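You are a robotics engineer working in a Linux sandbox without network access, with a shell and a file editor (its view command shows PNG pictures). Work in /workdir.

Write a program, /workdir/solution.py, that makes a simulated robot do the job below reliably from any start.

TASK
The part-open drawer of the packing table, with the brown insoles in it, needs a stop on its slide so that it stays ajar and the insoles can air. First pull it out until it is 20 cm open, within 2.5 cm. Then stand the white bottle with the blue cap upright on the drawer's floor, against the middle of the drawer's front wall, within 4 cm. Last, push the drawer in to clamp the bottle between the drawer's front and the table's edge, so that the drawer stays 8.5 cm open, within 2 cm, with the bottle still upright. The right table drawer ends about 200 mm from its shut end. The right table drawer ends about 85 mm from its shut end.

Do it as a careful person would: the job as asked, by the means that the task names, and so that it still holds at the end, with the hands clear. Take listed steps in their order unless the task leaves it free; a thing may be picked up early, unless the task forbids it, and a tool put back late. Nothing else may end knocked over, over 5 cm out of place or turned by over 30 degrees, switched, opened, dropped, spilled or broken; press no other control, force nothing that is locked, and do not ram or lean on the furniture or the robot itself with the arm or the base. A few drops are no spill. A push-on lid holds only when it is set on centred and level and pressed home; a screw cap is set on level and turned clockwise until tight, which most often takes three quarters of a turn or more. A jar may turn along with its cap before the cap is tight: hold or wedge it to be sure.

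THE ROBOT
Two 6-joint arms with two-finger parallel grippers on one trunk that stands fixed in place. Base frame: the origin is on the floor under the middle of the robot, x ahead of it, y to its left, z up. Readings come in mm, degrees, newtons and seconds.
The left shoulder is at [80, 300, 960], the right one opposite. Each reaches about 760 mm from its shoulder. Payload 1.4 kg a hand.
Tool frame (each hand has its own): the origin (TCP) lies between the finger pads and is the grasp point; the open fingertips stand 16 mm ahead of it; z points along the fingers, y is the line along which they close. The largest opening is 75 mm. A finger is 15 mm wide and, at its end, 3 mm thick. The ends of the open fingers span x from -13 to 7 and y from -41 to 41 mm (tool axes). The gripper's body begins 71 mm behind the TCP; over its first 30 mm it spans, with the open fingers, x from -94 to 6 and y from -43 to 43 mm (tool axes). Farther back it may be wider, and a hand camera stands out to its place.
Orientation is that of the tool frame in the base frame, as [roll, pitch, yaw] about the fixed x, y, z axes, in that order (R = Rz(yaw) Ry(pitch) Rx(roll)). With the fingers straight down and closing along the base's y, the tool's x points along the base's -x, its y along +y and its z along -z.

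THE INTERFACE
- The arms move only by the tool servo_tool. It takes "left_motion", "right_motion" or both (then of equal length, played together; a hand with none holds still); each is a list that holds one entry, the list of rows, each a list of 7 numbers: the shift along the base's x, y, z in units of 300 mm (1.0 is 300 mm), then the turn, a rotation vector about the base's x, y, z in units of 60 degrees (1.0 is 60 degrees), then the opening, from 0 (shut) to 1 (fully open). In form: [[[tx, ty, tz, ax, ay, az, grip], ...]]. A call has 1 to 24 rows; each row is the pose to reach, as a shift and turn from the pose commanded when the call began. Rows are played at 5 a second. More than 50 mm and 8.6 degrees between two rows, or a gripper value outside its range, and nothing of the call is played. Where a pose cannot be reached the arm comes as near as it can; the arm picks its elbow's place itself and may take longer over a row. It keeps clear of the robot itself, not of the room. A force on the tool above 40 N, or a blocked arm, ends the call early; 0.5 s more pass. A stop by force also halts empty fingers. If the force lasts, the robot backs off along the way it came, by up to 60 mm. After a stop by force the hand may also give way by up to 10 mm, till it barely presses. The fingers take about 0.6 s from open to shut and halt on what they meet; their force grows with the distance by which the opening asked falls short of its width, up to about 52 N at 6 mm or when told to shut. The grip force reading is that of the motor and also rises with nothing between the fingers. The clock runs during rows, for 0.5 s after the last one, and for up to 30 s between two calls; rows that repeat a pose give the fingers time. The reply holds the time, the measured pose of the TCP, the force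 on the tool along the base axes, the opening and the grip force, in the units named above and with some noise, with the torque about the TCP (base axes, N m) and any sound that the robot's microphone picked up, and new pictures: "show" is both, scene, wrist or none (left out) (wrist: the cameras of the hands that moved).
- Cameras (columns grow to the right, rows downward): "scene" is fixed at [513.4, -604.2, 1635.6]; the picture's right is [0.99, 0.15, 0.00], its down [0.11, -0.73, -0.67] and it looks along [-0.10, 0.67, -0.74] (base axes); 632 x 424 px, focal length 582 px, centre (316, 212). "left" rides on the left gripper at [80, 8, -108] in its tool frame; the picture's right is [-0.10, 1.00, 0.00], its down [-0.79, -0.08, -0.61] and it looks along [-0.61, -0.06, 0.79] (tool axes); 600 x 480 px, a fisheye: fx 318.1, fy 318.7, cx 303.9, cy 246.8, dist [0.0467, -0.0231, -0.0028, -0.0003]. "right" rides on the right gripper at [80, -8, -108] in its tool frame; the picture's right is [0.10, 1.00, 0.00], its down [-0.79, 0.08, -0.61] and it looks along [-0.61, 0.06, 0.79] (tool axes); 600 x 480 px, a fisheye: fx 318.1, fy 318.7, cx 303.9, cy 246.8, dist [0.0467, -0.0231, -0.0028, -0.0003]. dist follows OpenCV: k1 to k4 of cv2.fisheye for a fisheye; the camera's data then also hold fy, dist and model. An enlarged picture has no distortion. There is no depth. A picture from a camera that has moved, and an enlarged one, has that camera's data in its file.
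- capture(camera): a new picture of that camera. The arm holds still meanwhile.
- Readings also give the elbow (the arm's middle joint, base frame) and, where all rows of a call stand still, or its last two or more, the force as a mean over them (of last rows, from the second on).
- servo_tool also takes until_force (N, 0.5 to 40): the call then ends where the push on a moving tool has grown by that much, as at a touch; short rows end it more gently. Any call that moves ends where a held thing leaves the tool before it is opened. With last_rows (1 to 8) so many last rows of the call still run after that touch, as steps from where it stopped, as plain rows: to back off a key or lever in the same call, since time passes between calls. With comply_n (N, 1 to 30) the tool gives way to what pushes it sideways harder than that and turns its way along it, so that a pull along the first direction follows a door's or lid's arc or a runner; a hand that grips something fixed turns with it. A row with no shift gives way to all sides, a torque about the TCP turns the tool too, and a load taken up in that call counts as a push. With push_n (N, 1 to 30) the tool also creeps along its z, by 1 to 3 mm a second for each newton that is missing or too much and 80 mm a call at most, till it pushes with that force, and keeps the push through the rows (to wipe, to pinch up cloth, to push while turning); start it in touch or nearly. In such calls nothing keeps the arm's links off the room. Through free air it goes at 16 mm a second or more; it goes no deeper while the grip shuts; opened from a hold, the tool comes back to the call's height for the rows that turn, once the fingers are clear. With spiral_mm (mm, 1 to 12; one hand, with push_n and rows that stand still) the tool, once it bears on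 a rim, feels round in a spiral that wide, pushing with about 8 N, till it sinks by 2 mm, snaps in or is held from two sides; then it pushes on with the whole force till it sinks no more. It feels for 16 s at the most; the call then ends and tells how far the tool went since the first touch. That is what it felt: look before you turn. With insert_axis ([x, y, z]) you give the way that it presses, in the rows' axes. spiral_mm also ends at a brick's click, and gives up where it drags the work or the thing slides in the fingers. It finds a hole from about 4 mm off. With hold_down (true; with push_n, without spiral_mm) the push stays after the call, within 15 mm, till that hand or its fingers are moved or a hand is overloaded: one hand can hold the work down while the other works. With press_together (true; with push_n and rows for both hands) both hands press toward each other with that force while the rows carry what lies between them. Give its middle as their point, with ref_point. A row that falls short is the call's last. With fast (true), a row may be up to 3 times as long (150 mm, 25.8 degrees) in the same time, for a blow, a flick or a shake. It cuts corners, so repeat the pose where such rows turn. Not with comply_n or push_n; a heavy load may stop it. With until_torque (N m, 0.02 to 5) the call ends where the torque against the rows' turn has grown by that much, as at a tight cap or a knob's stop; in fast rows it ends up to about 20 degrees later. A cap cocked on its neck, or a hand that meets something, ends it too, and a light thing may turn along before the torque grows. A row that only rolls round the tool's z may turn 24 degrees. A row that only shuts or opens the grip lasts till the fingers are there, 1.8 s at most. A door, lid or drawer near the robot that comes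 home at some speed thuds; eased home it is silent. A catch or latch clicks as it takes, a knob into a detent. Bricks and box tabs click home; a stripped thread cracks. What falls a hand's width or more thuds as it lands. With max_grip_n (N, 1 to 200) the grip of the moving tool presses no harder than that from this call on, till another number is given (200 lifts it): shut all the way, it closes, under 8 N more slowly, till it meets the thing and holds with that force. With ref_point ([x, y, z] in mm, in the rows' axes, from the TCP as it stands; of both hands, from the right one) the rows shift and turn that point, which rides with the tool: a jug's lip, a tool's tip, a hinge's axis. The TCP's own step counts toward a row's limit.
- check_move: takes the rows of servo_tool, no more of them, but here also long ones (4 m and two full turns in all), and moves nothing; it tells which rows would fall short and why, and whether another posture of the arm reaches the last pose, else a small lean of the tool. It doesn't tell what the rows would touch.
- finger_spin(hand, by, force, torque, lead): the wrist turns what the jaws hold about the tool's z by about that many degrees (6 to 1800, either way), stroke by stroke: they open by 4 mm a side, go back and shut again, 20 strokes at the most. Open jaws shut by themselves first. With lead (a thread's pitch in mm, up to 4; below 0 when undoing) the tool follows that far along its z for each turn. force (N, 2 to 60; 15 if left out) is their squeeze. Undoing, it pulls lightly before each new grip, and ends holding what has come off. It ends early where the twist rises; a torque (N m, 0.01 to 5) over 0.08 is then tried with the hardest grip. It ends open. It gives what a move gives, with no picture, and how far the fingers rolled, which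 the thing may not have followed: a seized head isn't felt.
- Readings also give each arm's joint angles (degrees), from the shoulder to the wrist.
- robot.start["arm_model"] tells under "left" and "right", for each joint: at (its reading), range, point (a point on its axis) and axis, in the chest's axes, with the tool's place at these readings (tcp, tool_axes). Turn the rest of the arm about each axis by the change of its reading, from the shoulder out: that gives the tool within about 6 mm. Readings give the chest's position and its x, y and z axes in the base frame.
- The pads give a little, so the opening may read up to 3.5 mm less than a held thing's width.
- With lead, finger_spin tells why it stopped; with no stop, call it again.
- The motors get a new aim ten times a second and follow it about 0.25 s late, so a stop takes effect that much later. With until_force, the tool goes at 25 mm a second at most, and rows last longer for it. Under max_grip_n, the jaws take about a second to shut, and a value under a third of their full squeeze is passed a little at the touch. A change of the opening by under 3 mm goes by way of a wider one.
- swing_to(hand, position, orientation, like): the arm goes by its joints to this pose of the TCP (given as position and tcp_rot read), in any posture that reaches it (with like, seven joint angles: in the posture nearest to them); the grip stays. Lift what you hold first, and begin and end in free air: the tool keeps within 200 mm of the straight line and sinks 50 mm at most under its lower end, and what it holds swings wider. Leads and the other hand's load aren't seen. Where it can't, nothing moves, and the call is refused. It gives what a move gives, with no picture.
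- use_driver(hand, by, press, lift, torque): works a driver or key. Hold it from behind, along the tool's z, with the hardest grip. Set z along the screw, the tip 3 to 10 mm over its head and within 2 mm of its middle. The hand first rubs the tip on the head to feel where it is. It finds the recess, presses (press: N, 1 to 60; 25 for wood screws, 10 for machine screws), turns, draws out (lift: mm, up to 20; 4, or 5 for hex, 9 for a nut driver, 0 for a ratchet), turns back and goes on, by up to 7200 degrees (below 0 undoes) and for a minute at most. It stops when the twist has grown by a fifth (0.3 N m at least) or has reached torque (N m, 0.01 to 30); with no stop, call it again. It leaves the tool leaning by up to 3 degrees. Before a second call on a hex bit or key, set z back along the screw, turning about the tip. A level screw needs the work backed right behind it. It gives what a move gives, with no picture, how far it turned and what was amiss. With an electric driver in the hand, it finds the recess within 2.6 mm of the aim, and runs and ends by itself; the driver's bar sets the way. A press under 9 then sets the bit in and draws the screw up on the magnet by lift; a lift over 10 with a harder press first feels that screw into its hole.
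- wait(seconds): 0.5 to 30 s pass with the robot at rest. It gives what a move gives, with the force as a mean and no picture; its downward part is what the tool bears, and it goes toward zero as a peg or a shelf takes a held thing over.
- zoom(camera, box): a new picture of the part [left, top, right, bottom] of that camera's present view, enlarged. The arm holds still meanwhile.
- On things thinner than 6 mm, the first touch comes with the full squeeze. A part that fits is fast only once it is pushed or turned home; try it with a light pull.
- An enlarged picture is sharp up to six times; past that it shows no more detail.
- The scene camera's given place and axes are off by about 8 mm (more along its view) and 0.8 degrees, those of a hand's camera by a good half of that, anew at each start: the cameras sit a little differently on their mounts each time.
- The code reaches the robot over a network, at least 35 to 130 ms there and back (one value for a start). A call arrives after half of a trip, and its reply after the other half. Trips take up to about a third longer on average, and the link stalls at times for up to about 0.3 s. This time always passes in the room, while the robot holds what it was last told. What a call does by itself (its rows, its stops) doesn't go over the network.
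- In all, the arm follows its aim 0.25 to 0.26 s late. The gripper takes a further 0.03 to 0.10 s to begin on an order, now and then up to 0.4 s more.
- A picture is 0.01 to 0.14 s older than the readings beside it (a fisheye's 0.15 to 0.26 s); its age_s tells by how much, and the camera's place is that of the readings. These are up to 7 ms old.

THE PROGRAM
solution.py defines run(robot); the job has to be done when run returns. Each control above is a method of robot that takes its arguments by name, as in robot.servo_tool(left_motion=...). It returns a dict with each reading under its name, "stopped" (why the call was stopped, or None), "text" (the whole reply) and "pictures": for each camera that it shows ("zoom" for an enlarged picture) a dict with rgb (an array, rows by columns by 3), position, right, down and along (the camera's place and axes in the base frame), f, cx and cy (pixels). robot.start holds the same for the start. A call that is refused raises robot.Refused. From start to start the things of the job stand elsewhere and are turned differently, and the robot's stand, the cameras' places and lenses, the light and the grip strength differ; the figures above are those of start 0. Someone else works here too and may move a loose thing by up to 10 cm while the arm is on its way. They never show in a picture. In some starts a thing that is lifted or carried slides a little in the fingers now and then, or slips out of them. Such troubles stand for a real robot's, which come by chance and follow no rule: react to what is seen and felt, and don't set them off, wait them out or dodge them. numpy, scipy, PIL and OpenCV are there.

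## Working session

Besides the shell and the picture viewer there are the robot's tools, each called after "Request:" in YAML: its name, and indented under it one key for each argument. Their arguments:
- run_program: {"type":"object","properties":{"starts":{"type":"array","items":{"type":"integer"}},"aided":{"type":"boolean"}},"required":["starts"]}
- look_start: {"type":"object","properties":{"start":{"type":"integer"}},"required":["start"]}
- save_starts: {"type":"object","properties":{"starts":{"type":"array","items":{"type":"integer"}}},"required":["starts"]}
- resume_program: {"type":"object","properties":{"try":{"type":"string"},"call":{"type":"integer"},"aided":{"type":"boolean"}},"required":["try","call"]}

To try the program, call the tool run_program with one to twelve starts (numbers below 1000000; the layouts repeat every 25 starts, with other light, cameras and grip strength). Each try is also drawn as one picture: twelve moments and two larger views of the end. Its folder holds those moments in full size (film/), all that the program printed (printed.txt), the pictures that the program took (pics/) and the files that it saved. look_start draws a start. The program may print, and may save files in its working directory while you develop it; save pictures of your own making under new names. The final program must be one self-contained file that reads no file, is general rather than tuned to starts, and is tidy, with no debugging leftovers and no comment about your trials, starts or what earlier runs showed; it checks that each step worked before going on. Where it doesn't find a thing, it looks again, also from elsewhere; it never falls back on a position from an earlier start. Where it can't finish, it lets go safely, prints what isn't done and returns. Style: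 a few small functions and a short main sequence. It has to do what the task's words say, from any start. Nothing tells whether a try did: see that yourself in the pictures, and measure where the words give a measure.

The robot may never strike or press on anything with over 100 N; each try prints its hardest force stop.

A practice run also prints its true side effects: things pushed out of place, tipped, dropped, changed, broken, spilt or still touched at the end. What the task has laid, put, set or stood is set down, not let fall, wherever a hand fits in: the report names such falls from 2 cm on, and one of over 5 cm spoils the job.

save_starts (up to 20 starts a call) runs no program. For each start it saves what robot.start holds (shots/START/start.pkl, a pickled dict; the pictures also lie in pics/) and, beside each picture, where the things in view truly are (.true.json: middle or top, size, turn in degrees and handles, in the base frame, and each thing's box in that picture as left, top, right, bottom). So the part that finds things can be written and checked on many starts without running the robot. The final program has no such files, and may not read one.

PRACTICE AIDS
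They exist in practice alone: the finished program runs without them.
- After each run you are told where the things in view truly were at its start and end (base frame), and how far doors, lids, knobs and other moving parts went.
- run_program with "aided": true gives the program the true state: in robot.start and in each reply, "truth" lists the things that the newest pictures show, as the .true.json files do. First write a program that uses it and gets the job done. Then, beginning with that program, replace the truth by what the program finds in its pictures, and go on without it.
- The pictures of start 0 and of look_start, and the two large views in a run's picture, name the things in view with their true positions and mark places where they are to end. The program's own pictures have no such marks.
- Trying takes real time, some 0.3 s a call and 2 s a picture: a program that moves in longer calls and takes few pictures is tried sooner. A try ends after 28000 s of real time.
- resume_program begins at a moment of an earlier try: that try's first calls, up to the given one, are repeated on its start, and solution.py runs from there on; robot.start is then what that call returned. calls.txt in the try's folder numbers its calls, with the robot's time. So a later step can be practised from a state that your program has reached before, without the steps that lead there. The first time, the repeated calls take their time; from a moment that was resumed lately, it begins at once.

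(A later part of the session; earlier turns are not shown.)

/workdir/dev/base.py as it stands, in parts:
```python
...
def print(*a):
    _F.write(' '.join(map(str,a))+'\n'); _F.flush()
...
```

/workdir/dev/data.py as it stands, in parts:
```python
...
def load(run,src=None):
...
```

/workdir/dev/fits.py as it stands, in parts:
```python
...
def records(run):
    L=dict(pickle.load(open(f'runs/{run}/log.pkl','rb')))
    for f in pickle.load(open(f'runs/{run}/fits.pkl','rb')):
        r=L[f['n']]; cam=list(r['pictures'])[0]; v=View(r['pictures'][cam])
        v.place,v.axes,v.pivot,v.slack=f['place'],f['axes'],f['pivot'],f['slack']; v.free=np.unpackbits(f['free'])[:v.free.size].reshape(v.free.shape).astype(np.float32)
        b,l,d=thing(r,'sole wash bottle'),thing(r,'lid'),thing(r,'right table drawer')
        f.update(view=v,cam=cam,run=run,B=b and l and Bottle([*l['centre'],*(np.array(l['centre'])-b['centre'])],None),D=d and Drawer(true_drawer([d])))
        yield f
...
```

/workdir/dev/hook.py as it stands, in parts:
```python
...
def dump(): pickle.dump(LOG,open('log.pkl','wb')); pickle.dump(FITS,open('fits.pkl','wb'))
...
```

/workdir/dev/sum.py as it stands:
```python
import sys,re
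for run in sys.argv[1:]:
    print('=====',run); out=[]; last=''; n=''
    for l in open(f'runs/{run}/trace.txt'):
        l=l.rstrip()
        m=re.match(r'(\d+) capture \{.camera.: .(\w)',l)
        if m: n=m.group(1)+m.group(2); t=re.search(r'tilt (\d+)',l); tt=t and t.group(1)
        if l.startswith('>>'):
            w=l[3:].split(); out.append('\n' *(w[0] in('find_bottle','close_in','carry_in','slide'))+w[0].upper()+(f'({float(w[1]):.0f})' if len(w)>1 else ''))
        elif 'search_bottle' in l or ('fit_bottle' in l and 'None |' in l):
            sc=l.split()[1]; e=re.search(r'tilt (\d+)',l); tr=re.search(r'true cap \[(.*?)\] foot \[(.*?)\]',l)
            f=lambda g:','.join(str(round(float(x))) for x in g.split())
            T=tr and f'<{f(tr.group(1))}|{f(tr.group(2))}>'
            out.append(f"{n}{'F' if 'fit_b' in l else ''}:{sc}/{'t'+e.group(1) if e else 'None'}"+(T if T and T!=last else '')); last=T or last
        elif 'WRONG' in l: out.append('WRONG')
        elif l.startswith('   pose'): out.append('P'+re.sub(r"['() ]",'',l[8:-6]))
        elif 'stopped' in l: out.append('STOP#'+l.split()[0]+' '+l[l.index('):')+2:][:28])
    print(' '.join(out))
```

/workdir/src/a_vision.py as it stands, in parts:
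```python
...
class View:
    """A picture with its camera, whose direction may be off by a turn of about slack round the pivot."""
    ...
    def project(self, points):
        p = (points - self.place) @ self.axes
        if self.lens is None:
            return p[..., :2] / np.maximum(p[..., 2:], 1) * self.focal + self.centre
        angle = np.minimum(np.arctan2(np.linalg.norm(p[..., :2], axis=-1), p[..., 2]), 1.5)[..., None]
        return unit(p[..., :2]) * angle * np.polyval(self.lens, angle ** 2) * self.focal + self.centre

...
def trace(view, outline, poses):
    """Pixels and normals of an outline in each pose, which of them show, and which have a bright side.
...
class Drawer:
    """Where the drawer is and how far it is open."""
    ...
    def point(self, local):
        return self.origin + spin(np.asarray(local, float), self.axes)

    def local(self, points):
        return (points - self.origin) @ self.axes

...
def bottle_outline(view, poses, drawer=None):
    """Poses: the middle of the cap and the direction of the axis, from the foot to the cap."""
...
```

Request:
run_program:
  starts: [35,36,38,39,41,42,43,44,45,47,48,49]
  aided: true

```text
start 35: the program ran to its end; ended at 127 s after 77 calls; force stops 0; side effects: none; picture: runs/019_start35/film.png
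truly, at the start (base frame, mm): right table drawer middle [609.0, 80.0, 732.0], slid to 140.0 (shut 0.0, open 340.0); sole wash bottle middle [647.0, 13.0, 919.0], turned 84.0 degrees; inside of the right drawer top [683.0, 80.0, 704.0], turned -90.0 degrees; right insole middle [645.0, 199.0, 709.0], turned -92.0 degrees; right insole middle [651.0, 201.0, 706.0], turned -89.0 degrees; emergency stop button middle [679.0, -522.0, 929.0], slid to 0.0 (shut 0.0, open 8.0); lid middle [647.0, 13.0, 993.0], turned 83.0 degrees; red stop button middle [679.0, -588.0, 912.0], slid to -0.0 (shut 0.0, open 4.0); green start button middle [679.0, -636.0, 912.0], slid to -0.0 (shut 0.0, open 4.0)
truly, at the end (base frame, mm): right table drawer middle [666.0, 80.0, 732.0], slid to 82.8 (shut 0.0, open 340.0); sole wash bottle middle [571.0, 78.0, 783.0], turned 75.0 degrees; lid middle [571.0, 78.0, 858.0], turned 75.0 degrees; emergency stop button middle [679.0, -522.0, 929.0], slid to 0.0 (shut 0.0, open 8.0); right insole middle [702.0, 199.0, 709.0], turned -92.0 degrees; right insole middle [709.0, 201.0, 706.0], turned -89.0 degrees; red stop button middle [679.0, -588.0, 912.0], slid to -0.0 (shut 0.0, open 4.0); green start button middle [679.0, -636.0, 912.0], slid to -0.0 (shut 0.0, open 4.0)
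truly, parts that move: right table drawer slides from 0 (shut) to 340 (open) mm: 140 at the start, 82.8 to 198.6 on the way, 82.8 at the end; emergency stop button slides from 0 (shut) to 8 (open) mm: 0 at the start, 0 to 0 on the way, 0 at the end; red stop button slides from 0 (shut) to 4 (open) mm: -0 at the start, -0 to -0 on the way, -0 at the end; green start button slides from 0 (shut) to 4 (open) mm: -0 at the start, -0 to -0 on the way, -0 at the end; detector power button slides from 0 (shut) to 3 (open) mm: -0 at the start, -0 to -0 on the way, -0 at the end; small right shoe strap turns from 0 (shut) to 47 (open) degrees: 22 at the start, 22 to 22 on the way, 22 at the end; small right shoe strap middle turns from 0 (shut) to 43 (open) degrees: 17.9 at the start, 17.9 to 17.9 on the way, 17.9 at the end; small right shoe tongue turns from 0 (shut) to -55 (open) degrees: -50 at the start, -50 to -50 on the way, -50 at the end

start 36: the program ran to its end; ended at 126 s after 82 calls; force stops 0; side effects: none; picture: runs/019_start36/film.png
truly, at the start (base frame, mm): right table drawer middle [609.0, 30.0, 732.0], slid to 140.0 (shut 0.0, open 340.0); sole wash bottle middle [645.0, -5.0, 919.0], turned -13.0 degrees; right insole middle [645.0, 149.0, 709.0], turned -92.0 degrees; right insole middle [651.0, 151.0, 706.0], turned -89.0 degrees; emergency stop button middle [679.0, -572.0, 929.0], slid to 0.0 (shut 0.0, open 8.0); lid middle [645.0, -5.0, 993.0], turned -14.0 degrees; red stop button middle [679.0, -638.0, 912.0], slid to -0.0 (shut 0.0, open 4.0)
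truly, at the end (base frame, mm): right table drawer middle [665.0, 30.0, 732.0], slid to 83.7 (shut 0.0, open 340.0); sole wash bottle middle [571.0, 16.0, 783.0], turned -11.0 degrees; lid middle [570.0, 16.0, 858.0], turned -11.0 degrees; right insole middle [701.0, 149.0, 709.0], turned -92.0 degrees; right insole middle [708.0, 151.0, 706.0], turned -89.0 degrees; emergency stop button middle [679.0, -572.0, 929.0], slid to 0.0 (shut 0.0, open 8.0); red stop button middle [679.0, -638.0, 912.0], slid to -0.0 (shut 0.0, open 4.0)
truly, parts that move: right table drawer slides from 0 (shut) to 340 (open) mm: 140 at the start, 83.7 to 198.2 on the way, 83.7 at the end; emergency stop button slides from 0 (shut) to 8 (open) mm: 0 at the start, 0 to 0 on the way, 0 at the end; red stop button slides from 0 (shut) to 4 (open) mm: -0 at the start, -0 to -0 on the way, -0 at the end; detector power button slides from 0 (shut) to 3 (open) mm: -0 at the start, -0 to -0 on the way, -0 at the end

start 38: the program ran to its end; ended at 127 s after 83 calls; force stops 0; side effects: none; picture: runs/019_start38/film.png
truly, at the start (base frame, mm): right table drawer middle [659.0, 30.0, 732.0], slid to 140.0 (shut 0.0, open 340.0); sole wash bottle middle [708.0, -46.0, 919.0], turned 161.0 degrees; right insole middle [695.0, 149.0, 709.0], turned -92.0 degrees; right insole middle [701.0, 151.0, 706.0], turned -89.0 degrees; lid middle [708.0, -46.0, 993.0], turned 161.0 degrees; emergency stop button middle [729.0, -572.0, 929.0], slid to 0.0 (shut 0.0, open 8.0)
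truly, at the end (base frame, mm): right table drawer middle [714.0, 30.0, 732.0], slid to 84.4 (shut 0.0, open 340.0); sole wash bottle middle [620.0, 29.0, 783.0], turned 174.0 degrees; lid middle [620.0, 29.0, 858.0], turned 174.0 degrees; right insole middle [750.0, 149.0, 709.0], turned -92.0 degrees; emergency stop button middle [729.0, -572.0, 929.0], slid to 0.0 (shut 0.0, open 8.0); right insole middle [757.0, 151.0, 706.0], turned -89.0 degrees
truly, parts that move: right table drawer slides from 0 (shut) to 340 (open) mm: 140 at the start, 84.4 to 199.9 on the way, 84.4 at the end; emergency stop button slides from 0 (shut) to 8 (open) mm: 0 at the start, 0 to 0 on the way, 0 at the end; detector power button slides from 0 (shut) to 3 (open) mm: -0 at the start, -0 to -0 on the way, -0 at the end; small right shoe strap turns from 0 (shut) to 47 (open) degrees: 22 at the start, 22 to 22 on the way, 22 at the end; small right shoe strap middle turns from 0 (shut) to 43 (open) degrees: 17.9 at the start, 17.9 to 17.9 on the way, 17.9 at the end; small right shoe strap root turns from 0 (shut) to 33 (open) degrees: 8 at the start, 8 to 8 on the way, 8 at the end

start 39: the program ran to its end; ended at 125 s after 79 calls; force stops 0; side effects: none; picture: runs/019_start39/film.png
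truly, at the start (base frame, mm): right table drawer middle [609.0, 80.0, 732.0], slid to 140.0 (shut 0.0, open 340.0); sole wash bottle middle [660.0, 27.0, 919.0], turned 153.0 degrees; inside of the right drawer top [683.0, 80.0, 704.0], turned -90.0 degrees; right insole middle [645.0, 199.0, 709.0], turned -92.0 degrees; right insole middle [651.0, 201.0, 706.0], turned -89.0 degrees; emergency stop button middle [679.0, -522.0, 929.0], slid to 0.0 (shut 0.0, open 8.0); lid middle [660.0, 27.0, 993.0], turned 153.0 degrees; red stop button middle [679.0, -588.0, 912.0], slid to -0.0 (shut 0.0, open 4.0); green start button middle [679.0, -636.0, 912.0], slid to -0.0 (shut 0.0, open 4.0)
truly, at the end (base frame, mm): right table drawer middle [665.0, 80.0, 732.0], slid to 84.3 (shut 0.0, open 340.0); sole wash bottle middle [570.0, 68.0, 783.0], turned 127.0 degrees; inside of the right drawer top [739.0, 80.0, 704.0], turned -90.0 degrees; lid middle [570.0, 68.0, 858.0], turned 127.0 degrees; emergency stop button middle [679.0, -522.0, 929.0], slid to 0.0 (shut 0.0, open 8.0); right insole middle [701.0, 199.0, 709.0], turned -92.0 degrees; right insole middle [707.0, 201.0, 706.0], turned -89.0 degrees; red stop button middle [679.0, -588.0, 912.0], slid to -0.0 (shut 0.0, open 4.0); green start button middle [679.0, -636.0, 912.0], slid to -0.0 (shut 0.0, open 4.0)
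truly, parts that move: right table drawer slides from 0 (shut) to 340 (open) mm: 140 at the start, 84.3 to 199.7 on the way, 84.3 at the end; emergency stop button slides from 0 (shut) to 8 (open) mm: 0 at the start, 0 to 0 on the way, 0 at the end; red stop button slides from 0 (shut) to 4 (open) mm: -0 at the start, -0 to -0 on the way, -0 at the end; green start button slides from 0 (shut) to 4 (open) mm: -0 at the start, -0 to -0 on the way, -0 at the end; detector power button slides from 0 (shut) to 3 (open) mm: -0 at the start, -0 to -0 on the way, -0 at the end; small right shoe strap turns from 0 (shut) to 47 (open) degrees: 22 at the start, 22 to 22 on the way, 22 at the end; small right shoe tongue turns from 0 (shut) to -55 (open) degrees: -50 at the start, -50 to -50 on the way, -50 at the end; small right shoe strap middle turns from 0 (shut) to 43 (open) degrees: 17.9 at the start, 17.9 to 17.9 on the way, 17.9 at the end

start 41: the program ran to its end; ended at 129 s after 75 calls; force stops 0; side effects: none; picture: runs/019_start41/film.png
truly, at the start (base frame, mm): right table drawer middle [659.0, 30.0, 732.0], slid to 140.0 (shut 0.0, open 340.0); sole wash bottle middle [708.0, -18.0, 919.0], turned -66.0 degrees; right insole middle [695.0, 149.0, 709.0], turned -92.0 degrees; right insole middle [701.0, 151.0, 706.0], turned -89.0 degrees; emergency stop button middle [729.0, -572.0, 929.0], slid to 0.0 (shut 0.0, open 8.0); lid middle [708.0, -18.0, 993.0], turned -66.0 degrees
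truly, at the end (base frame, mm): right table drawer middle [715.0, 30.0, 732.0], slid to 84.3 (shut 0.0, open 340.0); sole wash bottle middle [620.0, 12.0, 783.0], turned -98.0 degrees; lid middle [620.0, 12.0, 857.0], turned -98.0 degrees; right insole middle [751.0, 149.0, 709.0], turned -92.0 degrees; emergency stop button middle [729.0, -572.0, 929.0], slid to 0.0 (shut 0.0, open 8.0); right insole middle [757.0, 151.0, 706.0], turned -89.0 degrees
truly, parts that move: right table drawer slides from 0 (shut) to 340 (open) mm: 140 at the start, 84.3 to 202.2 on the way, 84.3 at the end; emergency stop button slides from 0 (shut) to 8 (open) mm: 0 at the start, 0 to 0 on the way, 0 at the end; detector power button slides from 0 (shut) to 3 (open) mm: -0 at the start, -0 to -0 on the way, -0 at the end; small right shoe strap turns from 0 (shut) to 47 (open) degrees: 22 at the start, 22 to 22 on the way, 22 at the end; small right shoe strap middle turns from 0 (shut) to 43 (open) degrees: 17.9 at the start, 17.9 to 17.9 on the way, 17.9 at the end

start 42: the program ran to its end; ended at 139 s after 85 calls; force stops 0; side effects: none; picture: runs/019_start42/film.png
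truly, at the start (base frame, mm): right table drawer middle [609.0, -20.0, 732.0], slid to 140.0 (shut 0.0, open 340.0); sole wash bottle middle [660.0, -42.0, 919.0], turned 112.0 degrees; right insole middle [645.0, 99.0, 709.0], turned -92.0 degrees; right insole middle [651.0, 101.0, 706.0], turned -89.0 degrees; lid middle [660.0, -42.0, 993.0], turned 112.0 degrees; emergency stop button middle [679.0, -622.0, 929.0], slid to 0.0 (shut 0.0, open 8.0); left insole middle [752.0, -129.0, 706.0], turned -90.0 degrees
truly, at the end (base frame, mm): right table drawer middle [664.0, -20.0, 732.0], slid to 84.8 (shut 0.0, open 340.0); sole wash bottle middle [570.0, -38.0, 783.0], turned 122.0 degrees; inside of the right drawer top [738.0, -20.0, 704.0], turned -90.0 degrees; lid middle [570.0, -38.0, 858.0], turned 122.0 degrees; right insole middle [700.0, 99.0, 709.0], turned -92.0 degrees; right insole middle [707.0, 101.0, 706.0], turned -89.0 degrees; emergency stop button middle [679.0, -622.0, 929.0], slid to 0.0 (shut 0.0, open 8.0)
truly, parts that move: right table drawer slides from 0 (shut) to 340 (open) mm: 140 at the start, 84.7 to 199.7 on the way, 84.8 at the end; emergency stop button slides from 0 (shut) to 8 (open) mm: 0 at the start, 0 to 0 on the way, 0 at the end; detector power button slides from 0 (shut) to 3 (open) mm: -0 at the start, -0 to -0 on the way, -0 at the end; small right shoe strap turns from 0 (shut) to 47 (open) degrees: 22 at the start, 22 to 22 on the way, 22 at the end; small right shoe tongue turns from 0 (shut) to -55 (open) degrees: -50 at the start, -50 to -50 on the way, -50 at the end; small right shoe strap middle turns from 0 (shut) to 43 (open) degrees: 17.9 at the start, 17.9 to 17.9 on the way, 17.9 at the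 end; small right shoe strap root turns from 0 (shut) to 33 (open) degrees: 8 at the start, 8 to 8 on the way, 8 at the end

start 43: the program ran to its end; ended at 123 s after 76 calls; force stops 0; side effects: none; picture: runs/019_start43/film.png
truly, at the start (base frame, mm): right table drawer middle [609.0, 30.0, 732.0], slid to 140.0 (shut 0.0, open 340.0); sole wash bottle middle [658.0, -17.0, 919.0], turned -24.0 degrees; right insole middle [645.0, 149.0, 709.0], turned -92.0 degrees; right insole middle [651.0, 151.0, 706.0], turned -89.0 degrees; emergency stop button middle [679.0, -572.0, 929.0], slid to 0.0 (shut 0.0, open 8.0); lid middle [658.0, -17.0, 993.0], turned -24.0 degrees; red stop button middle [679.0, -638.0, 912.0], slid to -0.0 (shut 0.0, open 4.0)
truly, at the end (base frame, mm): right table drawer middle [666.0, 30.0, 732.0], slid to 83.0 (shut 0.0, open 340.0); sole wash bottle middle [571.0, 36.0, 783.0], turned -14.0 degrees; inside of the right drawer top [740.0, 30.0, 704.0], turned -90.0 degrees; lid middle [571.0, 36.0, 858.0], turned -14.0 degrees; right insole middle [702.0, 149.0, 709.0], turned -92.0 degrees; right insole middle [708.0, 151.0, 706.0], turned -89.0 degrees; emergency stop button middle [679.0, -572.0, 929.0], slid to 0.0 (shut 0.0, open 8.0); red stop button middle [679.0, -638.0, 912.0], slid to -0.0 (shut 0.0, open 4.0)
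truly, parts that move: right table drawer slides from 0 (shut) to 340 (open) mm: 140 at the start, 83 to 201.9 on the way, 83 at the end; emergency stop button slides from 0 (shut) to 8 (open) mm: 0 at the start, 0 to 0 on the way, 0 at the end; red stop button slides from 0 (shut) to 4 (open) mm: -0 at the start, -0 to -0 on the way, -0 at the end; detector power button slides from 0 (shut) to 3 (open) mm: -0 at the start, -0 to -0 on the way, -0 at the end; small right shoe strap turns from 0 (shut) to 47 (open) degrees: 22 at the start, 22 to 22 on the way, 22 at the end; small right shoe strap root turns from 0 (shut) to 33 (open) degrees: 8 at the start, 8 to 8 on the way, 8 at the end

start 44: the program ran to its end; ended at 124 s after 75 calls; force stops 0; side effects: none; picture: runs/019_start44/film.png
truly, at the start (base frame, mm): right table drawer middle [609.0, 30.0, 732.0], slid to 140.0 (shut 0.0, open 340.0); sole wash bottle middle [654.0, -4.0, 919.0], turned -83.0 degrees; right insole middle [645.0, 149.0, 709.0], turned -92.0 degrees; right insole middle [651.0, 151.0, 706.0], turned -89.0 degrees; emergency stop button middle [679.0, -572.0, 929.0], slid to 0.0 (shut 0.0, open 8.0); lid middle [654.0, -4.0, 993.0], turned -83.0 degrees; red stop button middle [679.0, -638.0, 912.0], slid to -0.0 (shut 0.0, open 4.0)
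truly, at the end (base frame, mm): right table drawer middle [666.0, 30.0, 732.0], slid to 83.3 (shut 0.0, open 340.0); sole wash bottle middle [571.0, 34.0, 783.0], turned -77.0 degrees; lid middle [571.0, 33.0, 858.0], turned -77.0 degrees; right insole middle [702.0, 149.0, 709.0], turned -92.0 degrees; right insole middle [708.0, 151.0, 706.0], turned -89.0 degrees; emergency stop button middle [679.0, -572.0, 929.0], slid to 0.0 (shut 0.0, open 8.0); red stop button middle [679.0, -638.0, 912.0], slid to -0.0 (shut 0.0, open 4.0)
truly, parts that move: right table drawer slides from 0 (shut) to 340 (open) mm: 140 at the start, 83.3 to 201.4 on the way, 83.3 at the end; emergency stop button slides from 0 (shut) to 8 (open) mm: 0 at the start, 0 to 0 on the way, 0 at the end; red stop button slides from 0 (shut) to 4 (open) mm: -0 at the start, -0 to -0 on the way, -0 at the end; detector power button slides from 0 (shut) to 3 (open) mm: -0 at the start, -0 to -0 on the way, -0 at the end

start 45: the program ran to its end; ended at 119 s after 75 calls; force stops 0; side effects: none; picture: runs/019_start45/film.png
truly, at the start (base frame, mm): right table drawer middle [609.0, 30.0, 732.0], slid to 140.0 (shut 0.0, open 340.0); sole wash bottle middle [648.0, -11.0, 919.0], turned 81.0 degrees; right insole middle [645.0, 149.0, 709.0], turned -92.0 degrees; right insole middle [651.0, 151.0, 706.0], turned -89.0 degrees; emergency stop button middle [679.0, -572.0, 929.0], slid to 0.0 (shut 0.0, open 8.0); lid middle [648.0, -11.0, 993.0], turned 81.0 degrees; red stop button middle [679.0, -638.0, 912.0], slid to -0.0 (shut 0.0, open 4.0)
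truly, at the end (base frame, mm): right table drawer middle [666.0, 30.0, 732.0], slid to 83.1 (shut 0.0, open 340.0); sole wash bottle middle [571.0, 29.0, 783.0], turned 106.0 degrees; lid middle [571.0, 29.0, 858.0], turned 106.0 degrees; right insole middle [702.0, 149.0, 709.0], turned -92.0 degrees; right insole middle [708.0, 151.0, 706.0], turned -89.0 degrees; emergency stop button middle [679.0, -572.0, 929.0], slid to 0.0 (shut 0.0, open 8.0); red stop button middle [679.0, -638.0, 912.0], slid to -0.0 (shut 0.0, open 4.0)
truly, parts that move: right table drawer slides from 0 (shut) to 340 (open) mm: 140 at the start, 83.1 to 199.5 on the way, 83.1 at the end; emergency stop button slides from 0 (shut) to 8 (open) mm: 0 at the start, 0 to 0 on the way, 0 at the end; red stop button slides from 0 (shut) to 4 (open) mm: -0 at the start, -0 to -0 on the way, -0 at the end; detector power button slides from 0 (shut) to 3 (open) mm: -0 at the start, -0 to -0 on the way, -0 at the end

start 47: the program ran to its end; ended at 120 s after 75 calls; force stops 0; side effects: none; picture: runs/019_start47/film.png
truly, at the start (base frame, mm): right table drawer middle [609.0, -20.0, 732.0], slid to 140.0 (shut 0.0, open 340.0); sole wash bottle middle [667.0, -52.0, 919.0], turned 109.0 degrees; right insole middle [645.0, 99.0, 709.0], turned -92.0 degrees; right insole middle [651.0, 101.0, 706.0], turned -89.0 degrees; lid middle [667.0, -52.0, 993.0], turned 109.0 degrees; emergency stop button middle [679.0, -622.0, 929.0], slid to 0.0 (shut 0.0, open 8.0); left insole middle [752.0, -129.0, 706.0], turned -90.0 degrees
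truly, at the end (base frame, mm): right table drawer middle [664.0, -20.0, 732.0], slid to 84.8 (shut 0.0, open 340.0); sole wash bottle middle [570.0, -15.0, 783.0], turned 119.0 degrees; inside of the right drawer top [738.0, -20.0, 704.0], turned -90.0 degrees; lid middle [570.0, -15.0, 858.0], turned 119.0 degrees; right insole middle [700.0, 99.0, 709.0], turned -92.0 degrees; right insole middle [707.0, 101.0, 706.0], turned -89.0 degrees; emergency stop button middle [679.0, -622.0, 929.0], slid to 0.0 (shut 0.0, open 8.0)
truly, parts that move: right table drawer slides from 0 (shut) to 340 (open) mm: 140 at the start, 84.8 to 202.6 on the way, 84.8 at the end; emergency stop button slides from 0 (shut) to 8 (open) mm: 0 at the start, 0 to 0 on the way, 0 at the end; detector power button slides from 0 (shut) to 3 (open) mm: -0 at the start, -0 to -0 on the way, -0 at the end; small right shoe strap turns from 0 (shut) to 47 (open) degrees: 22 at the start, 22 to 22 on the way, 22 at the end; small right shoe strap middle turns from 0 (shut) to 43 (open) degrees: 17.9 at the start, 17.9 to 17.9 on the way, 17.9 at the end; small right shoe strap root turns from 0 (shut) to 33 (open) degrees: 8 at the start, 8 to 8 on the way, 8 at the end

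start 48: the program ran to its end; ended at 122 s after 81 calls; force stops 0; side effects: none; picture: runs/019_start48/film.png
truly, at the start (base frame, mm): right table drawer middle [659.0, 80.0, 732.0], slid to 140.0 (shut 0.0, open 340.0); sole wash bottle middle [699.0, 29.0, 919.0], turned 78.0 degrees; inside of the right drawer top [733.0, 80.0, 704.0], turned -90.0 degrees; right insole middle [695.0, 199.0, 709.0], turned -92.0 degrees; right insole middle [701.0, 201.0, 706.0], turned -89.0 degrees; emergency stop button middle [729.0, -522.0, 929.0], slid to 0.0 (shut 0.0, open 8.0); lid middle [699.0, 29.0, 993.0], turned 78.0 degrees; red stop button middle [729.0, -588.0, 912.0], slid to -0.0 (shut 0.0, open 4.0)
truly, at the end (base frame, mm): right table drawer middle [716.0, 80.0, 732.0], slid to 83.0 (shut 0.0, open 340.0); sole wash bottle middle [621.0, 81.0, 783.0], turned 74.0 degrees; lid middle [621.0, 81.0, 858.0], turned 74.0 degrees; emergency stop button middle [729.0, -522.0, 929.0], slid to 0.0 (shut 0.0, open 8.0); right insole middle [752.0, 199.0, 709.0], turned -92.0 degrees; right insole middle [758.0, 201.0, 706.0], turned -89.0 degrees; red stop button middle [729.0, -588.0, 912.0], slid to -0.0 (shut 0.0, open 4.0)
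truly, parts that move: right table drawer slides from 0 (shut) to 340 (open) mm: 140 at the start, 83 to 196.7 on the way, 83 at the end; emergency stop button slides from 0 (shut) to 8 (open) mm: 0 at the start, 0 to 0 on the way, 0 at the end; red stop button slides from 0 (shut) to 4 (open) mm: -0 at the start, -0 to -0 on the way, -0 at the end; small right shoe strap turns from 0 (shut) to 47 (open) degrees: 22 at the start, 22 to 22 on the way, 22 at the end; small right shoe tongue turns from 0 (shut) to -55 (open) degrees: -50 at the start, -50 to -50 on the way, -50 at the end; detector power button slides from 0 (shut) to 3 (open) mm: -0 at the start, -0 to -0 on the way, -0 at the end; small right shoe strap middle turns from 0 (shut) to 43 (open) degrees: 17.9 at the start, 17.9 to 17.9 on the way, 17.9 at the end; small right shoe strap root turns from 0 (shut) to 33 (open) degrees: 8 at the start, 8 to 8 on the way, 8 at the end

start 49: the program ran to its end; ended at 128 s after 78 calls; force stops 0; side effects: none; picture: runs/019_start49/film.png
truly, at the start (base frame, mm): right table drawer middle [609.0, 30.0, 732.0], slid to 140.0 (shut 0.0, open 340.0); sole wash bottle middle [648.0, -42.0, 919.0], turned -20.0 degrees; right insole middle [645.0, 149.0, 709.0], turned -92.0 degrees; right insole middle [651.0, 151.0, 706.0], turned -89.0 degrees; lid middle [648.0, -42.0, 993.0], turned -20.0 degrees; emergency stop button middle [679.0, -572.0, 929.0], slid to 0.0 (shut 0.0, open 8.0); red stop button middle [679.0, -638.0, 912.0], slid to -0.0 (shut 0.0, open 4.0)
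truly, at the end (base frame, mm): right table drawer middle [664.0, 30.0, 732.0], slid to 84.4 (shut 0.0, open 340.0); sole wash bottle middle [570.0, 31.0, 783.0], turned -7.0 degrees; lid middle [570.0, 31.0, 858.0], turned -7.0 degrees; right insole middle [700.0, 149.0, 709.0], turned -92.0 degrees; right insole middle [707.0, 151.0, 706.0], turned -89.0 degrees; emergency stop button middle [679.0, -572.0, 929.0], slid to 0.0 (shut 0.0, open 8.0); red stop button middle [679.0, -638.0, 912.0], slid to -0.0 (shut 0.0, open 4.0)
truly, parts that move: right table drawer slides from 0 (shut) to 340 (open) mm: 140 at the start, 84.4 to 199 on the way, 84.4 at the end; emergency stop button slides from 0 (shut) to 8 (open) mm: 0 at the start, 0 to 0 on the way, 0 at the end; red stop button slides from 0 (shut) to 4 (open) mm: -0 at the start, -0 to -0 on the way, -0 at the end; detector power button slides from 0 (shut) to 3 (open) mm: -0 at the start, -0 to -0 on the way, -0 at the end; small right shoe strap turns from 0 (shut) to 47 (open) degrees: 22 at the start, 22 to 22 on the way, 22 at the end; small right shoe strap middle turns from 0 (shut) to 43 (open) degrees: 17.9 at the start, 17.9 to 17.9 on the way, 17.9 at the end; small right shoe tongue turns from 0 (shut) to -55 (open) degrees: -50 at the start, -50 to -50 on the way, -50 at the end; small right shoe strap root turns from 0 (shut) to 33 (open) degrees: 8 at the start, 8 to 8 on the way, 8 at the end
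```

```bash
cd /workdir; for r in runs/019_*; do echo "$(basename $r) $(cat $r/printed.txt | head -3) $(python dev/sum.py $(basename $r) | tail -n +3 | tr '\n' ' ' | sed 's/PLAN_GRASP //g; s/FIND_BOTTLE //; s/,y_z,0.0//g' | cut -c1-330)"; done; for r in runs/019_*; do grep -A3 ">> stands" $r/trace.txt | grep fit_bottle | cut -c1-150; done
```

```text
019_start35  SLIDE(200)  20s:0.69/t2<223,-67,289|223,-67,136> Pleft,yaw,-20,dip,20,room,111  CLOSE_IN 22l:0.58/t1 Pleft,yaw,-20,dip,20,room,101  CARRY_IN LINE_UP LOWER(23) LET_GO STANDS YES  SLIDE(75) STANDS YES 
019_start36  SLIDE(200)  20s:0.62/t1<219,-35,289|219,-35,136> Pright,yaw,20,dip,20,room,109  CLOSE_IN 23r:0.72/t2 Pright,yaw,30,dip,20,room,116  CARRY_IN LINE_UP LOWER(19) LET_GO STANDS YES  SLIDE(75) STANDS YES 
019_start38  SLIDE(200)  20s:0.72/t0<235,-76,289|235,-76,136> Pright,yaw,20,dip,10,room,82  CLOSE_IN 23r:0.6/t1 Pright,yaw,20,dip,10,room,87  CARRY_IN LINE_UP LOWER(21) LET_GO STANDS YES  SLIDE(75) STANDS YES 
019_start39  SLIDE(200)  20s:0.73/t0<236,-53,289|236,-53,136> Pleft,yaw,-20,dip,20,room,109  CLOSE_IN 23l:0.65/t1 Pleft,yaw,-20,dip,20,room,106  CARRY_IN LINE_UP LOWER(19) LET_GO STANDS YES  SLIDE(75) STANDS YES 
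019_start41  SLIDE(200)  19s:0.68/t1<237,-48,289|237,-48,136> Pright,yaw,20,dip,10,room,78  CLOSE_IN 22r:0.69/t2 Pright,yaw,20,dip,0,room,67  CARRY_IN LINE_UP LOWER(17) LET_GO STANDS YES  SLIDE(75) STANDS YES 
019_start42  SLIDE(200)  21s:0.46/t3<237,-22,289|237,-22,136> 23r:0.43/t91 26r:0.59/t5 Pright,yaw,20,dip,20,room,98  CLOSE_IN 29r:0.58/t2 Pright,yaw,20,dip,20,room,112  CARRY_IN LINE_UP LOWER(17) LET_GO STANDS YES  SLIDE(75) STANDS YES 
019_start43  SLIDE(200)  20s:0.81/t0<236,-47,289|236,-47,136> Pright,yaw,20,dip,20,room,106  CLOSE_IN 23r:0.7/t2 Pright,yaw,20,dip,20,room,112  CARRY_IN LINE_UP LOWER(22) LET_GO STANDS YES  SLIDE(75) STANDS YES 
019_start44  SLIDE(200)  20s:0.59/t1<232,-34,289|232,-34,136> Pright,yaw,20,dip,10,room,82  CLOSE_IN 22r:0.73/t2 Pright,yaw,30,dip,20,room,106  CARRY_IN LINE_UP LOWER(20) LET_GO STANDS YES  SLIDE(75) STANDS YES 
019_start45  SLIDE(200)  20s:0.59/t0<224,-41,289|224,-41,136> Pright,yaw,20,dip,20,room,111  CLOSE_IN 22r:0.6/t1 Pright,yaw,20,dip,20,room,113  CARRY_IN LINE_UP LOWER(20) LET_GO STANDS YES  SLIDE(75) STANDS YES 
019_start47  SLIDE(200)  20s:0.71/t1<246,-32,289|246,-32,136> Pright,yaw,20,dip,20,room,99  CLOSE_IN 22r:0.58/t4 Pright,yaw,20,dip,20,room,88  CARRY_IN LINE_UP LOWER(20) LET_GO STANDS YES  SLIDE(75) STANDS YES 
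019_start48  SLIDE(200)  20s:0.71/t0<222,-51,289|222,-51,136> Pleft,yaw,-20,dip,10,room,86  CLOSE_IN 23l:0.59/t3 Pleft,yaw,-20,dip,10,room,107  CARRY_IN LINE_UP LOWER(22) LET_GO STANDS YES  SLIDE(75) STANDS YES 
019_start49  SLIDE(200)  19s:0.62/t0<224,-72,289|224,-72,136> Pright,yaw,20,dip,20,room,110  CLOSE_IN 22r:0.62/t5 Pright,yaw,20,dip,20,room,106  CARRY_IN LINE_UP LOWER(20) LET_GO STANDS YES  SLIDE(75) STANDS YES 
   fit_bottle 0.53 cap [ 48.7   1.8 154.7] foot [43.1  0.2  1.8] tilt 2 | true cap [ 46.  -2. 153.] foot [46. -2.  0.] abs err [-3.7  2.  -1.4] 1.0 s
   fit_bottle 0.49 cap [ 29.   -0.7 155.2] foot [19.4 -5.5  2.6] tilt 4 | true cap [ 31.  -2. 154.] foot [31. -2.  1.] abs err [ 3.4 -6.8 -0.8] 0.7 s
   fit_bottle 0.5 cap [ 37.4  -3.9 155.9] foot [34.7 -6.   2.9] tilt 1 | true cap [ 36. -15. 153.] foot [ 36. -15.   0.] abs err [1.2 2.8 5. ] 1.1 s
   fit_bottle 0.46 cap [ 34.2 -10.3 160.1] foot [22.6 -1.6  7.8] tilt 5 | true cap [ 31. -14. 154.] foot [ 33. -14.   1.] abs err [4.8 6.2 2.4] 0.8 s
   fit_bottle 0.57 cap [ 35.2   4.9 155.1] foot [33.7  5.2  2.1] tilt 1 | true cap [ 36.  -1. 153.] foot [36. -1.  0.] abs err [ 2.5  0.9 -1.1] 1.0 s
   fit_bottle 0.42 cap [ 30.7   1.  153.9] foot [24.1  4.7  1.1] tilt 3 | true cap [ 31.  -1. 154.] foot [31. -1.  1.] abs err [-6.9  2.8  0.2] 0.9 s
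   fit_bottle 0.48 cap [ 34.7  -6.2 151.9] foot [ 32.9 -13.5  -0.9] tilt 3 | true cap [ 35. -12. 153.] foot [ 35. -12.   0.] abs err [ 3.9 12.5  2.4] 
   fit_bottle 0.53 cap [ 29.6  -5.7 149.2] foot [28.3 -4.7 -3.8] tilt 1 | true cap [ 31. -12. 154.] foot [ 31. -12.   1.] abs err [ 0.8  6.5 -7.9] 0.8
   fit_bottle 0.56 cap [ 37.8 -11.6 159.9] foot [ 25.3 -17.8   7.6] tilt 5 | true cap [ 33. -18. 153.] foot [ 33. -18.   0.] abs err [-7.7  8.2  1.3] 
   fit_bottle 0.49 cap [ 34.1  -8.2 161. ] foot [24.4 -8.6  8.3] tilt 4 | true cap [ 31. -18. 153.] foot [ 31. -18.   0.] abs err [-3.5 14.   1.8] 0.9
   fit_bottle 0.58 cap [ 35.2  -1.9 160.2] foot [30.1 -2.2  7.3] tilt 2 | true cap [ 36. -18. 153.] foot [ 36. -18.   0.] abs err [ 0.9 15.3  6. ] 1.0
   fit_bottle 0.39 cap [ 35.   -9.7 160.8] foot [23.2 -5.7  8.4] tilt 5 | true cap [ 32. -18. 154.] foot [ 32. -18.   1.] abs err [12.4  6.6 -0. ] 0.8
   fit_bottle 0.53 cap [ 35.6   6.6 153.9] foot [32.  15.2  1.2] tilt 3 | true cap [ 36.   6. 153.] foot [36.  6.  0.] abs err [ 1.8 -2.2 -3. ] 1.0 s
   fit_bottle 0.51 cap [ 31.6   4.3 157.8] foot [33.5  3.3  4.8] tilt 1 | true cap [ 31.   6. 154.] foot [31.  6.  1.] abs err [ 7.2 -9.8  2.5] 0.9 s
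   fit_bottle 0.56 cap [ 34.5   5.9 153.3] foot [33.2  8.8  0.3] tilt 1 | true cap [ 35.   4. 153.] foot [35.  4.  0.] abs err [-0.3 -2.5 -3.3] 1.0 s
   fit_bottle 0.41 cap [ 30.    1.2 154.7] foot [18.6  4.8  2.2] tilt 4 | true cap [ 31.   3. 154.] foot [31.  5.  1.] abs err [-2.5 -0.8  3.3] 0.9 s
   fit_bottle 0.6 cap [ 38.    0.3 154.4] foot [36.4 -1.1  1.4] tilt 1 | true cap [ 38.  -2. 153.] foot [38. -2.  0.] abs err [-0.2  1.6  1.2] 1.0 s
   fit_bottle 0.45 cap [ 29.9   0.8 154.7] foot [28.5 -1.   1.8] tilt 1 | true cap [ 31.  -1. 154.] foot [31. -1.  1.] abs err [-0.9 -1.9 -2. ] 0.8 s
   fit_bottle 0.54 cap [ 33.5   8.  154.9] foot [28.4 13.2  2. ] tilt 3 | true cap [ 34.   5. 153.] foot [34.  5.  0.] abs err [ 5.1 -2.8  5.3] 1.0 s
   fit_bottle 0.51 cap [ 32.6   4.7 156.8] foot [32.9  2.9  3.8] tilt 1 | true cap [ 32.   5. 154.] foot [32.  5.  1.] abs err [-3.   2.2  1. ] 0.9 s
   fit_bottle 0.52 cap [ 43.4  -0.9 154.9] foot [45.  -1.6  1.9] tilt 1 | true cap [ 44.   2. 153.] foot [44.  2.  0.] abs err [ 5.6 -2.8 -1.3] 0.9 s
   fit_bottle 0.52 cap [ 30.9   1.2 154.7] foot [32.   0.2  1.7] tilt 1 | true cap [ 31.   1. 154.] foot [31.  1.  1.] abs err [-3.4  1.2 -1.3] 0.8 s
   fit_bottle 0.5 cap [ 40.8  -0.2 157. ] foot [29.1  1.6  4.4] tilt 4 | true cap [ 35.   1. 153.] foot [35.  1.  0.] abs err [-0.4  0.2  0.9] 1.0 s
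   fit_bottle 0.5 cap [ 30.4  -0.1 154.3] foot [31.9  1.   1.3] tilt 1 | true cap [ 31.   1. 154.] foot [31.  1.  1.] abs err [-5.2  5.4 -0.7] 0.9 s
```

```bash
cd /workdir; cat dev/t1.py | head -40; cat > dev/bench.py <<'EOF'
import sys,os,glob,pickle; sys.path[:0]=['src','dev']
import numpy as np
def build():
    from fits import records
    out=[]
    for d in sorted(glob.glob('runs/*')):
        run=os.path.basename(d)
        if int(run[:3])<14 or not os.path.exists(d+'/fits.pkl'): continue
        try: recs=list(records(run))
        except Exception as e: print(run,e); continue
        L=dict(pickle.load(open(f'{d}/log.pkl','rb')))
        for f in recs:
            if f['fn']=='fit_drawer' or f['D'] is None: continue
            pic=L[f['n']]['pictures'][f['cam']]
            out.append(dict(run=run,n=f['n'],fn=f['fn'],cam=f['cam'],pic=pic,place=f['place'],axes=f['axes'],pivot=f['pivot'],slack=f['slack'],free=np.packbits(f['view'].free>.5),
               drawer=f['drawer'],guess=f['guess'],score=f['score'],pose=f['pose'],D=f['D'].pose,B=f['B'] and np.r_[f['D'].local(f['B'].cap),f['B'].axis]))
    pickle.dump(out,open('dev/bench.pkl','wb')); return out
if __name__=='__main__':
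    out=build()
    from collections import Counter
    def kind(f):
        B=f['B']
        if B is None: return 'none'
        t=np.degrees(np.arccos(B[5])); return ('stand' if t<15 else 'lean' if t<75 else 'lie')+('T' if B[2]-153*B[5]>120 else 'D')
    print(sorted(Counter((f['fn'][:3],f['cam']=='scene',kind(f)) for f in out).items()))
EOF
python dev/bench.py; ls -la dev/bench.pkl
```

```text
import sys,pickle,json,time; sys.path[:0]=['src','dev']
from a_vision import *
import a_vision as V
np.set_printoptions(precision=1,suppress=True,linewidth=160)
def draw(view,outline,pose,k=2,im=None,col=None):
    px,n,sh,sd=trace(view,outline,pose)
    if im is None: im=cv2.resize(view.rgb,None,fx=k,fy=k,interpolation=cv2.INTER_CUBIC)
    for u,nn,s,d in zip(px[0],n[0],sh[0],sd):
        if s>.5:
            u=(u+.5)*k-.5
            cv2.circle(im,(int(u[0]*16),int(u[1]*16)),24,col or ((255,0,0) if d else (0,255,0)),-1,cv2.LINE_AA,4)
            if d: cv2.line(im,(int(u[0]),int(u[1])),(int(u[0]+nn[0]*6),int(u[1]+nn[1]*6)),(255,0,0))
    return im
def save(ims,cols=3,out='pics/a.png'):
    h=max(i.shape[0] for i in ims); w=max(i.shape[1] for i in ims)
    S=np.zeros((h*((len(ims)+cols-1)//cols),w*cols,3),np.uint8)
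    for k,i in enumerate(ims): S[k//cols*h:k//cols*h+i.shape[0],k%cols*w:k%cols*w+i.shape[1]]=i
    cv2.imwrite(out,S[:,:,::-1])
def true_drawer(T):
    t=[x for x in T if x['name']=='right table drawer'][0]; h=t['handles'][0]
    return np.array([h[0]-V.HANDLE[0],h[1],704,0,t['now']])
if __name__=='__main__':
    ims=[]
    for s in range(25):
        st=pickle.load(open(f'shots/{s}/start.pkl','rb')); T=json.load(open(f'shots/{s}/pics/000_scene.true.json'))['things']
        v=View(st['pictures']['scene']); g=np.r_[true_drawer(T),0,0,0]; sp=np.array([12,12,8,1,5,.6,.6,.6])
        t=time.time(); p,sc=best_fit([v],drawer_outline,scatter(g,sp,2000),sp,g)
        print(s,p-g,round(sc,2),round(time.time()-t,1))
        if s in(0,1,12,21): ims.append(draw(v,drawer_outline,p,1.5))
    save(ims,2)
[(('fit', False, 'leanD'), 3), (('fit', False, 'lieD'), 13), (('fit', False, 'standD'), 299), (('fit', False, 'standT'), 74), (('fit', True, 'standD'), 12), (('sea', False, 'leanD'), 10), (('sea', False, 'lieD'), 65), (('sea', False, 'standD'), 83), (('sea', False, 'standT'), 48), (('sea', True, 'leanD'), 2), (('sea', True, 'lieD'), 13), (('sea', True, 'standD'), 32), (('sea', True, 'standT'), 24)]
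-rw-r--r-- 1 agent agent 599696316 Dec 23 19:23 dev/bench.pkl
```

```bash
cd /workdir; df -h . | tail -1; free -g | head -2; cat > dev/ev.py <<'EOF'
import sys,os,pickle,time; sys.path[:0]=['src','dev']
os.environ['OMP_NUM_THREADS']=os.environ['OPENBLAS_NUM_THREADS']='1'
import numpy as np, cv2; cv2.setNumThreads(1)
import importlib
V=importlib.import_module(os.environ.get('MOD','a_vision'))
np.set_printoptions(precision=1,suppress=True,linewidth=200)
F=pickle.load(open('dev/bench.pkl','rb'))
def kind(f):
    B=f['B']; t=np.degrees(np.arccos(B[5])); z=B[2]-153*B[5]
    return ('stand' if t<15 else 'lean' if t<75 else 'lie')+('T' if z>120 else 'H' if t<15 and z>4 else 'D')
def view(f):
    v=V.View(f['pic']); v.place,v.axes,v.pivot,v.slack=f['place'],f['axes'],f['pivot'],f['slack']
    v.free=np.unpackbits(f['free'])[:v.free.size].reshape(v.free.shape).astype(np.float32); return v
def truth(f):
    d=V.Drawer(f['drawer']); return np.r_[d.point(f['B'][:3]),f['B'][3:]]
def crop(f,pose=None,size=160,draw=True,text=''):
    v=view(f); T=truth(f); P=v.project(np.array([T[:3],T[:3]-153*T[3:]])); c=P.mean(0); r=max(np.linalg.norm(P[0]-P[1])*.75,35); k=size/2/r
    im=cv2.warpAffine((v.rgb*(0.6+0.4*v.free[...,None])).astype(np.uint8),np.array([[k,0,size/2-k*c[0]],[0,k,size/2-k*c[1]]]),(size,size),flags=cv2.INTER_CUBIC)
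    if pose is not None:
        px,n,sh,_=V.trace(v,lambda v,p:V.bottle_outline(v,p,V.Drawer(f['drawer'])),pose)
        for u,s in zip((px[0]-c)*k+size/2,sh[0]):
            if s>.5: cv2.circle(im,(int(u[0]*16),int(u[1]*16)),10,(255,0,0),-1,cv2.LINE_AA,4)
    cv2.putText(im,text or f"{f['run'][1:3]}.{f['run'][9:]} {f['n']}{f['cam'][0]} {f['score']}",(2,10),0,.36,(255,255,0),1)
    return im
def save(ims,cols=8,out='pics/a.png'):
    h,w=ims[0].shape[:2]; S=np.zeros((h*((len(ims)+cols-1)//cols),w*cols,3),np.uint8)
    for k,i in enumerate(ims): S[k//cols*h:k//cols*h+h,k%cols*w:k%cols*w+w]=i
    cv2.imwrite(out,S[:,:,::-1])
EOF
python - <<'EOF'
import sys; sys.path[:0]=['dev']
from ev import *
rng=np.random.default_rng(1)
S=[f for f in F if f['fn']=='search_bottle']; G=[f for f in F if f['fn']=='fit_bottle']
pick=lambda L,n:[L[i] for i in rng.permutation(len(L))[:n]]
ims=[crop(f) for f in pick([f for f in S if kind(f)[:2]=='li' and f['cam']!='scene'],16)+pick([f for f in S if kind(f)[0]=='l' and f['cam']=='scene'],8)+pick([f for f in G if kind(f)=='standH'],16)]
save(ims)
EOF
```

```text
/dev/vda        252G  3.8G   78G   5% /
               total        used        free      shared  buff/cache   available
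Mem:               3           0           2           0           1           3
```

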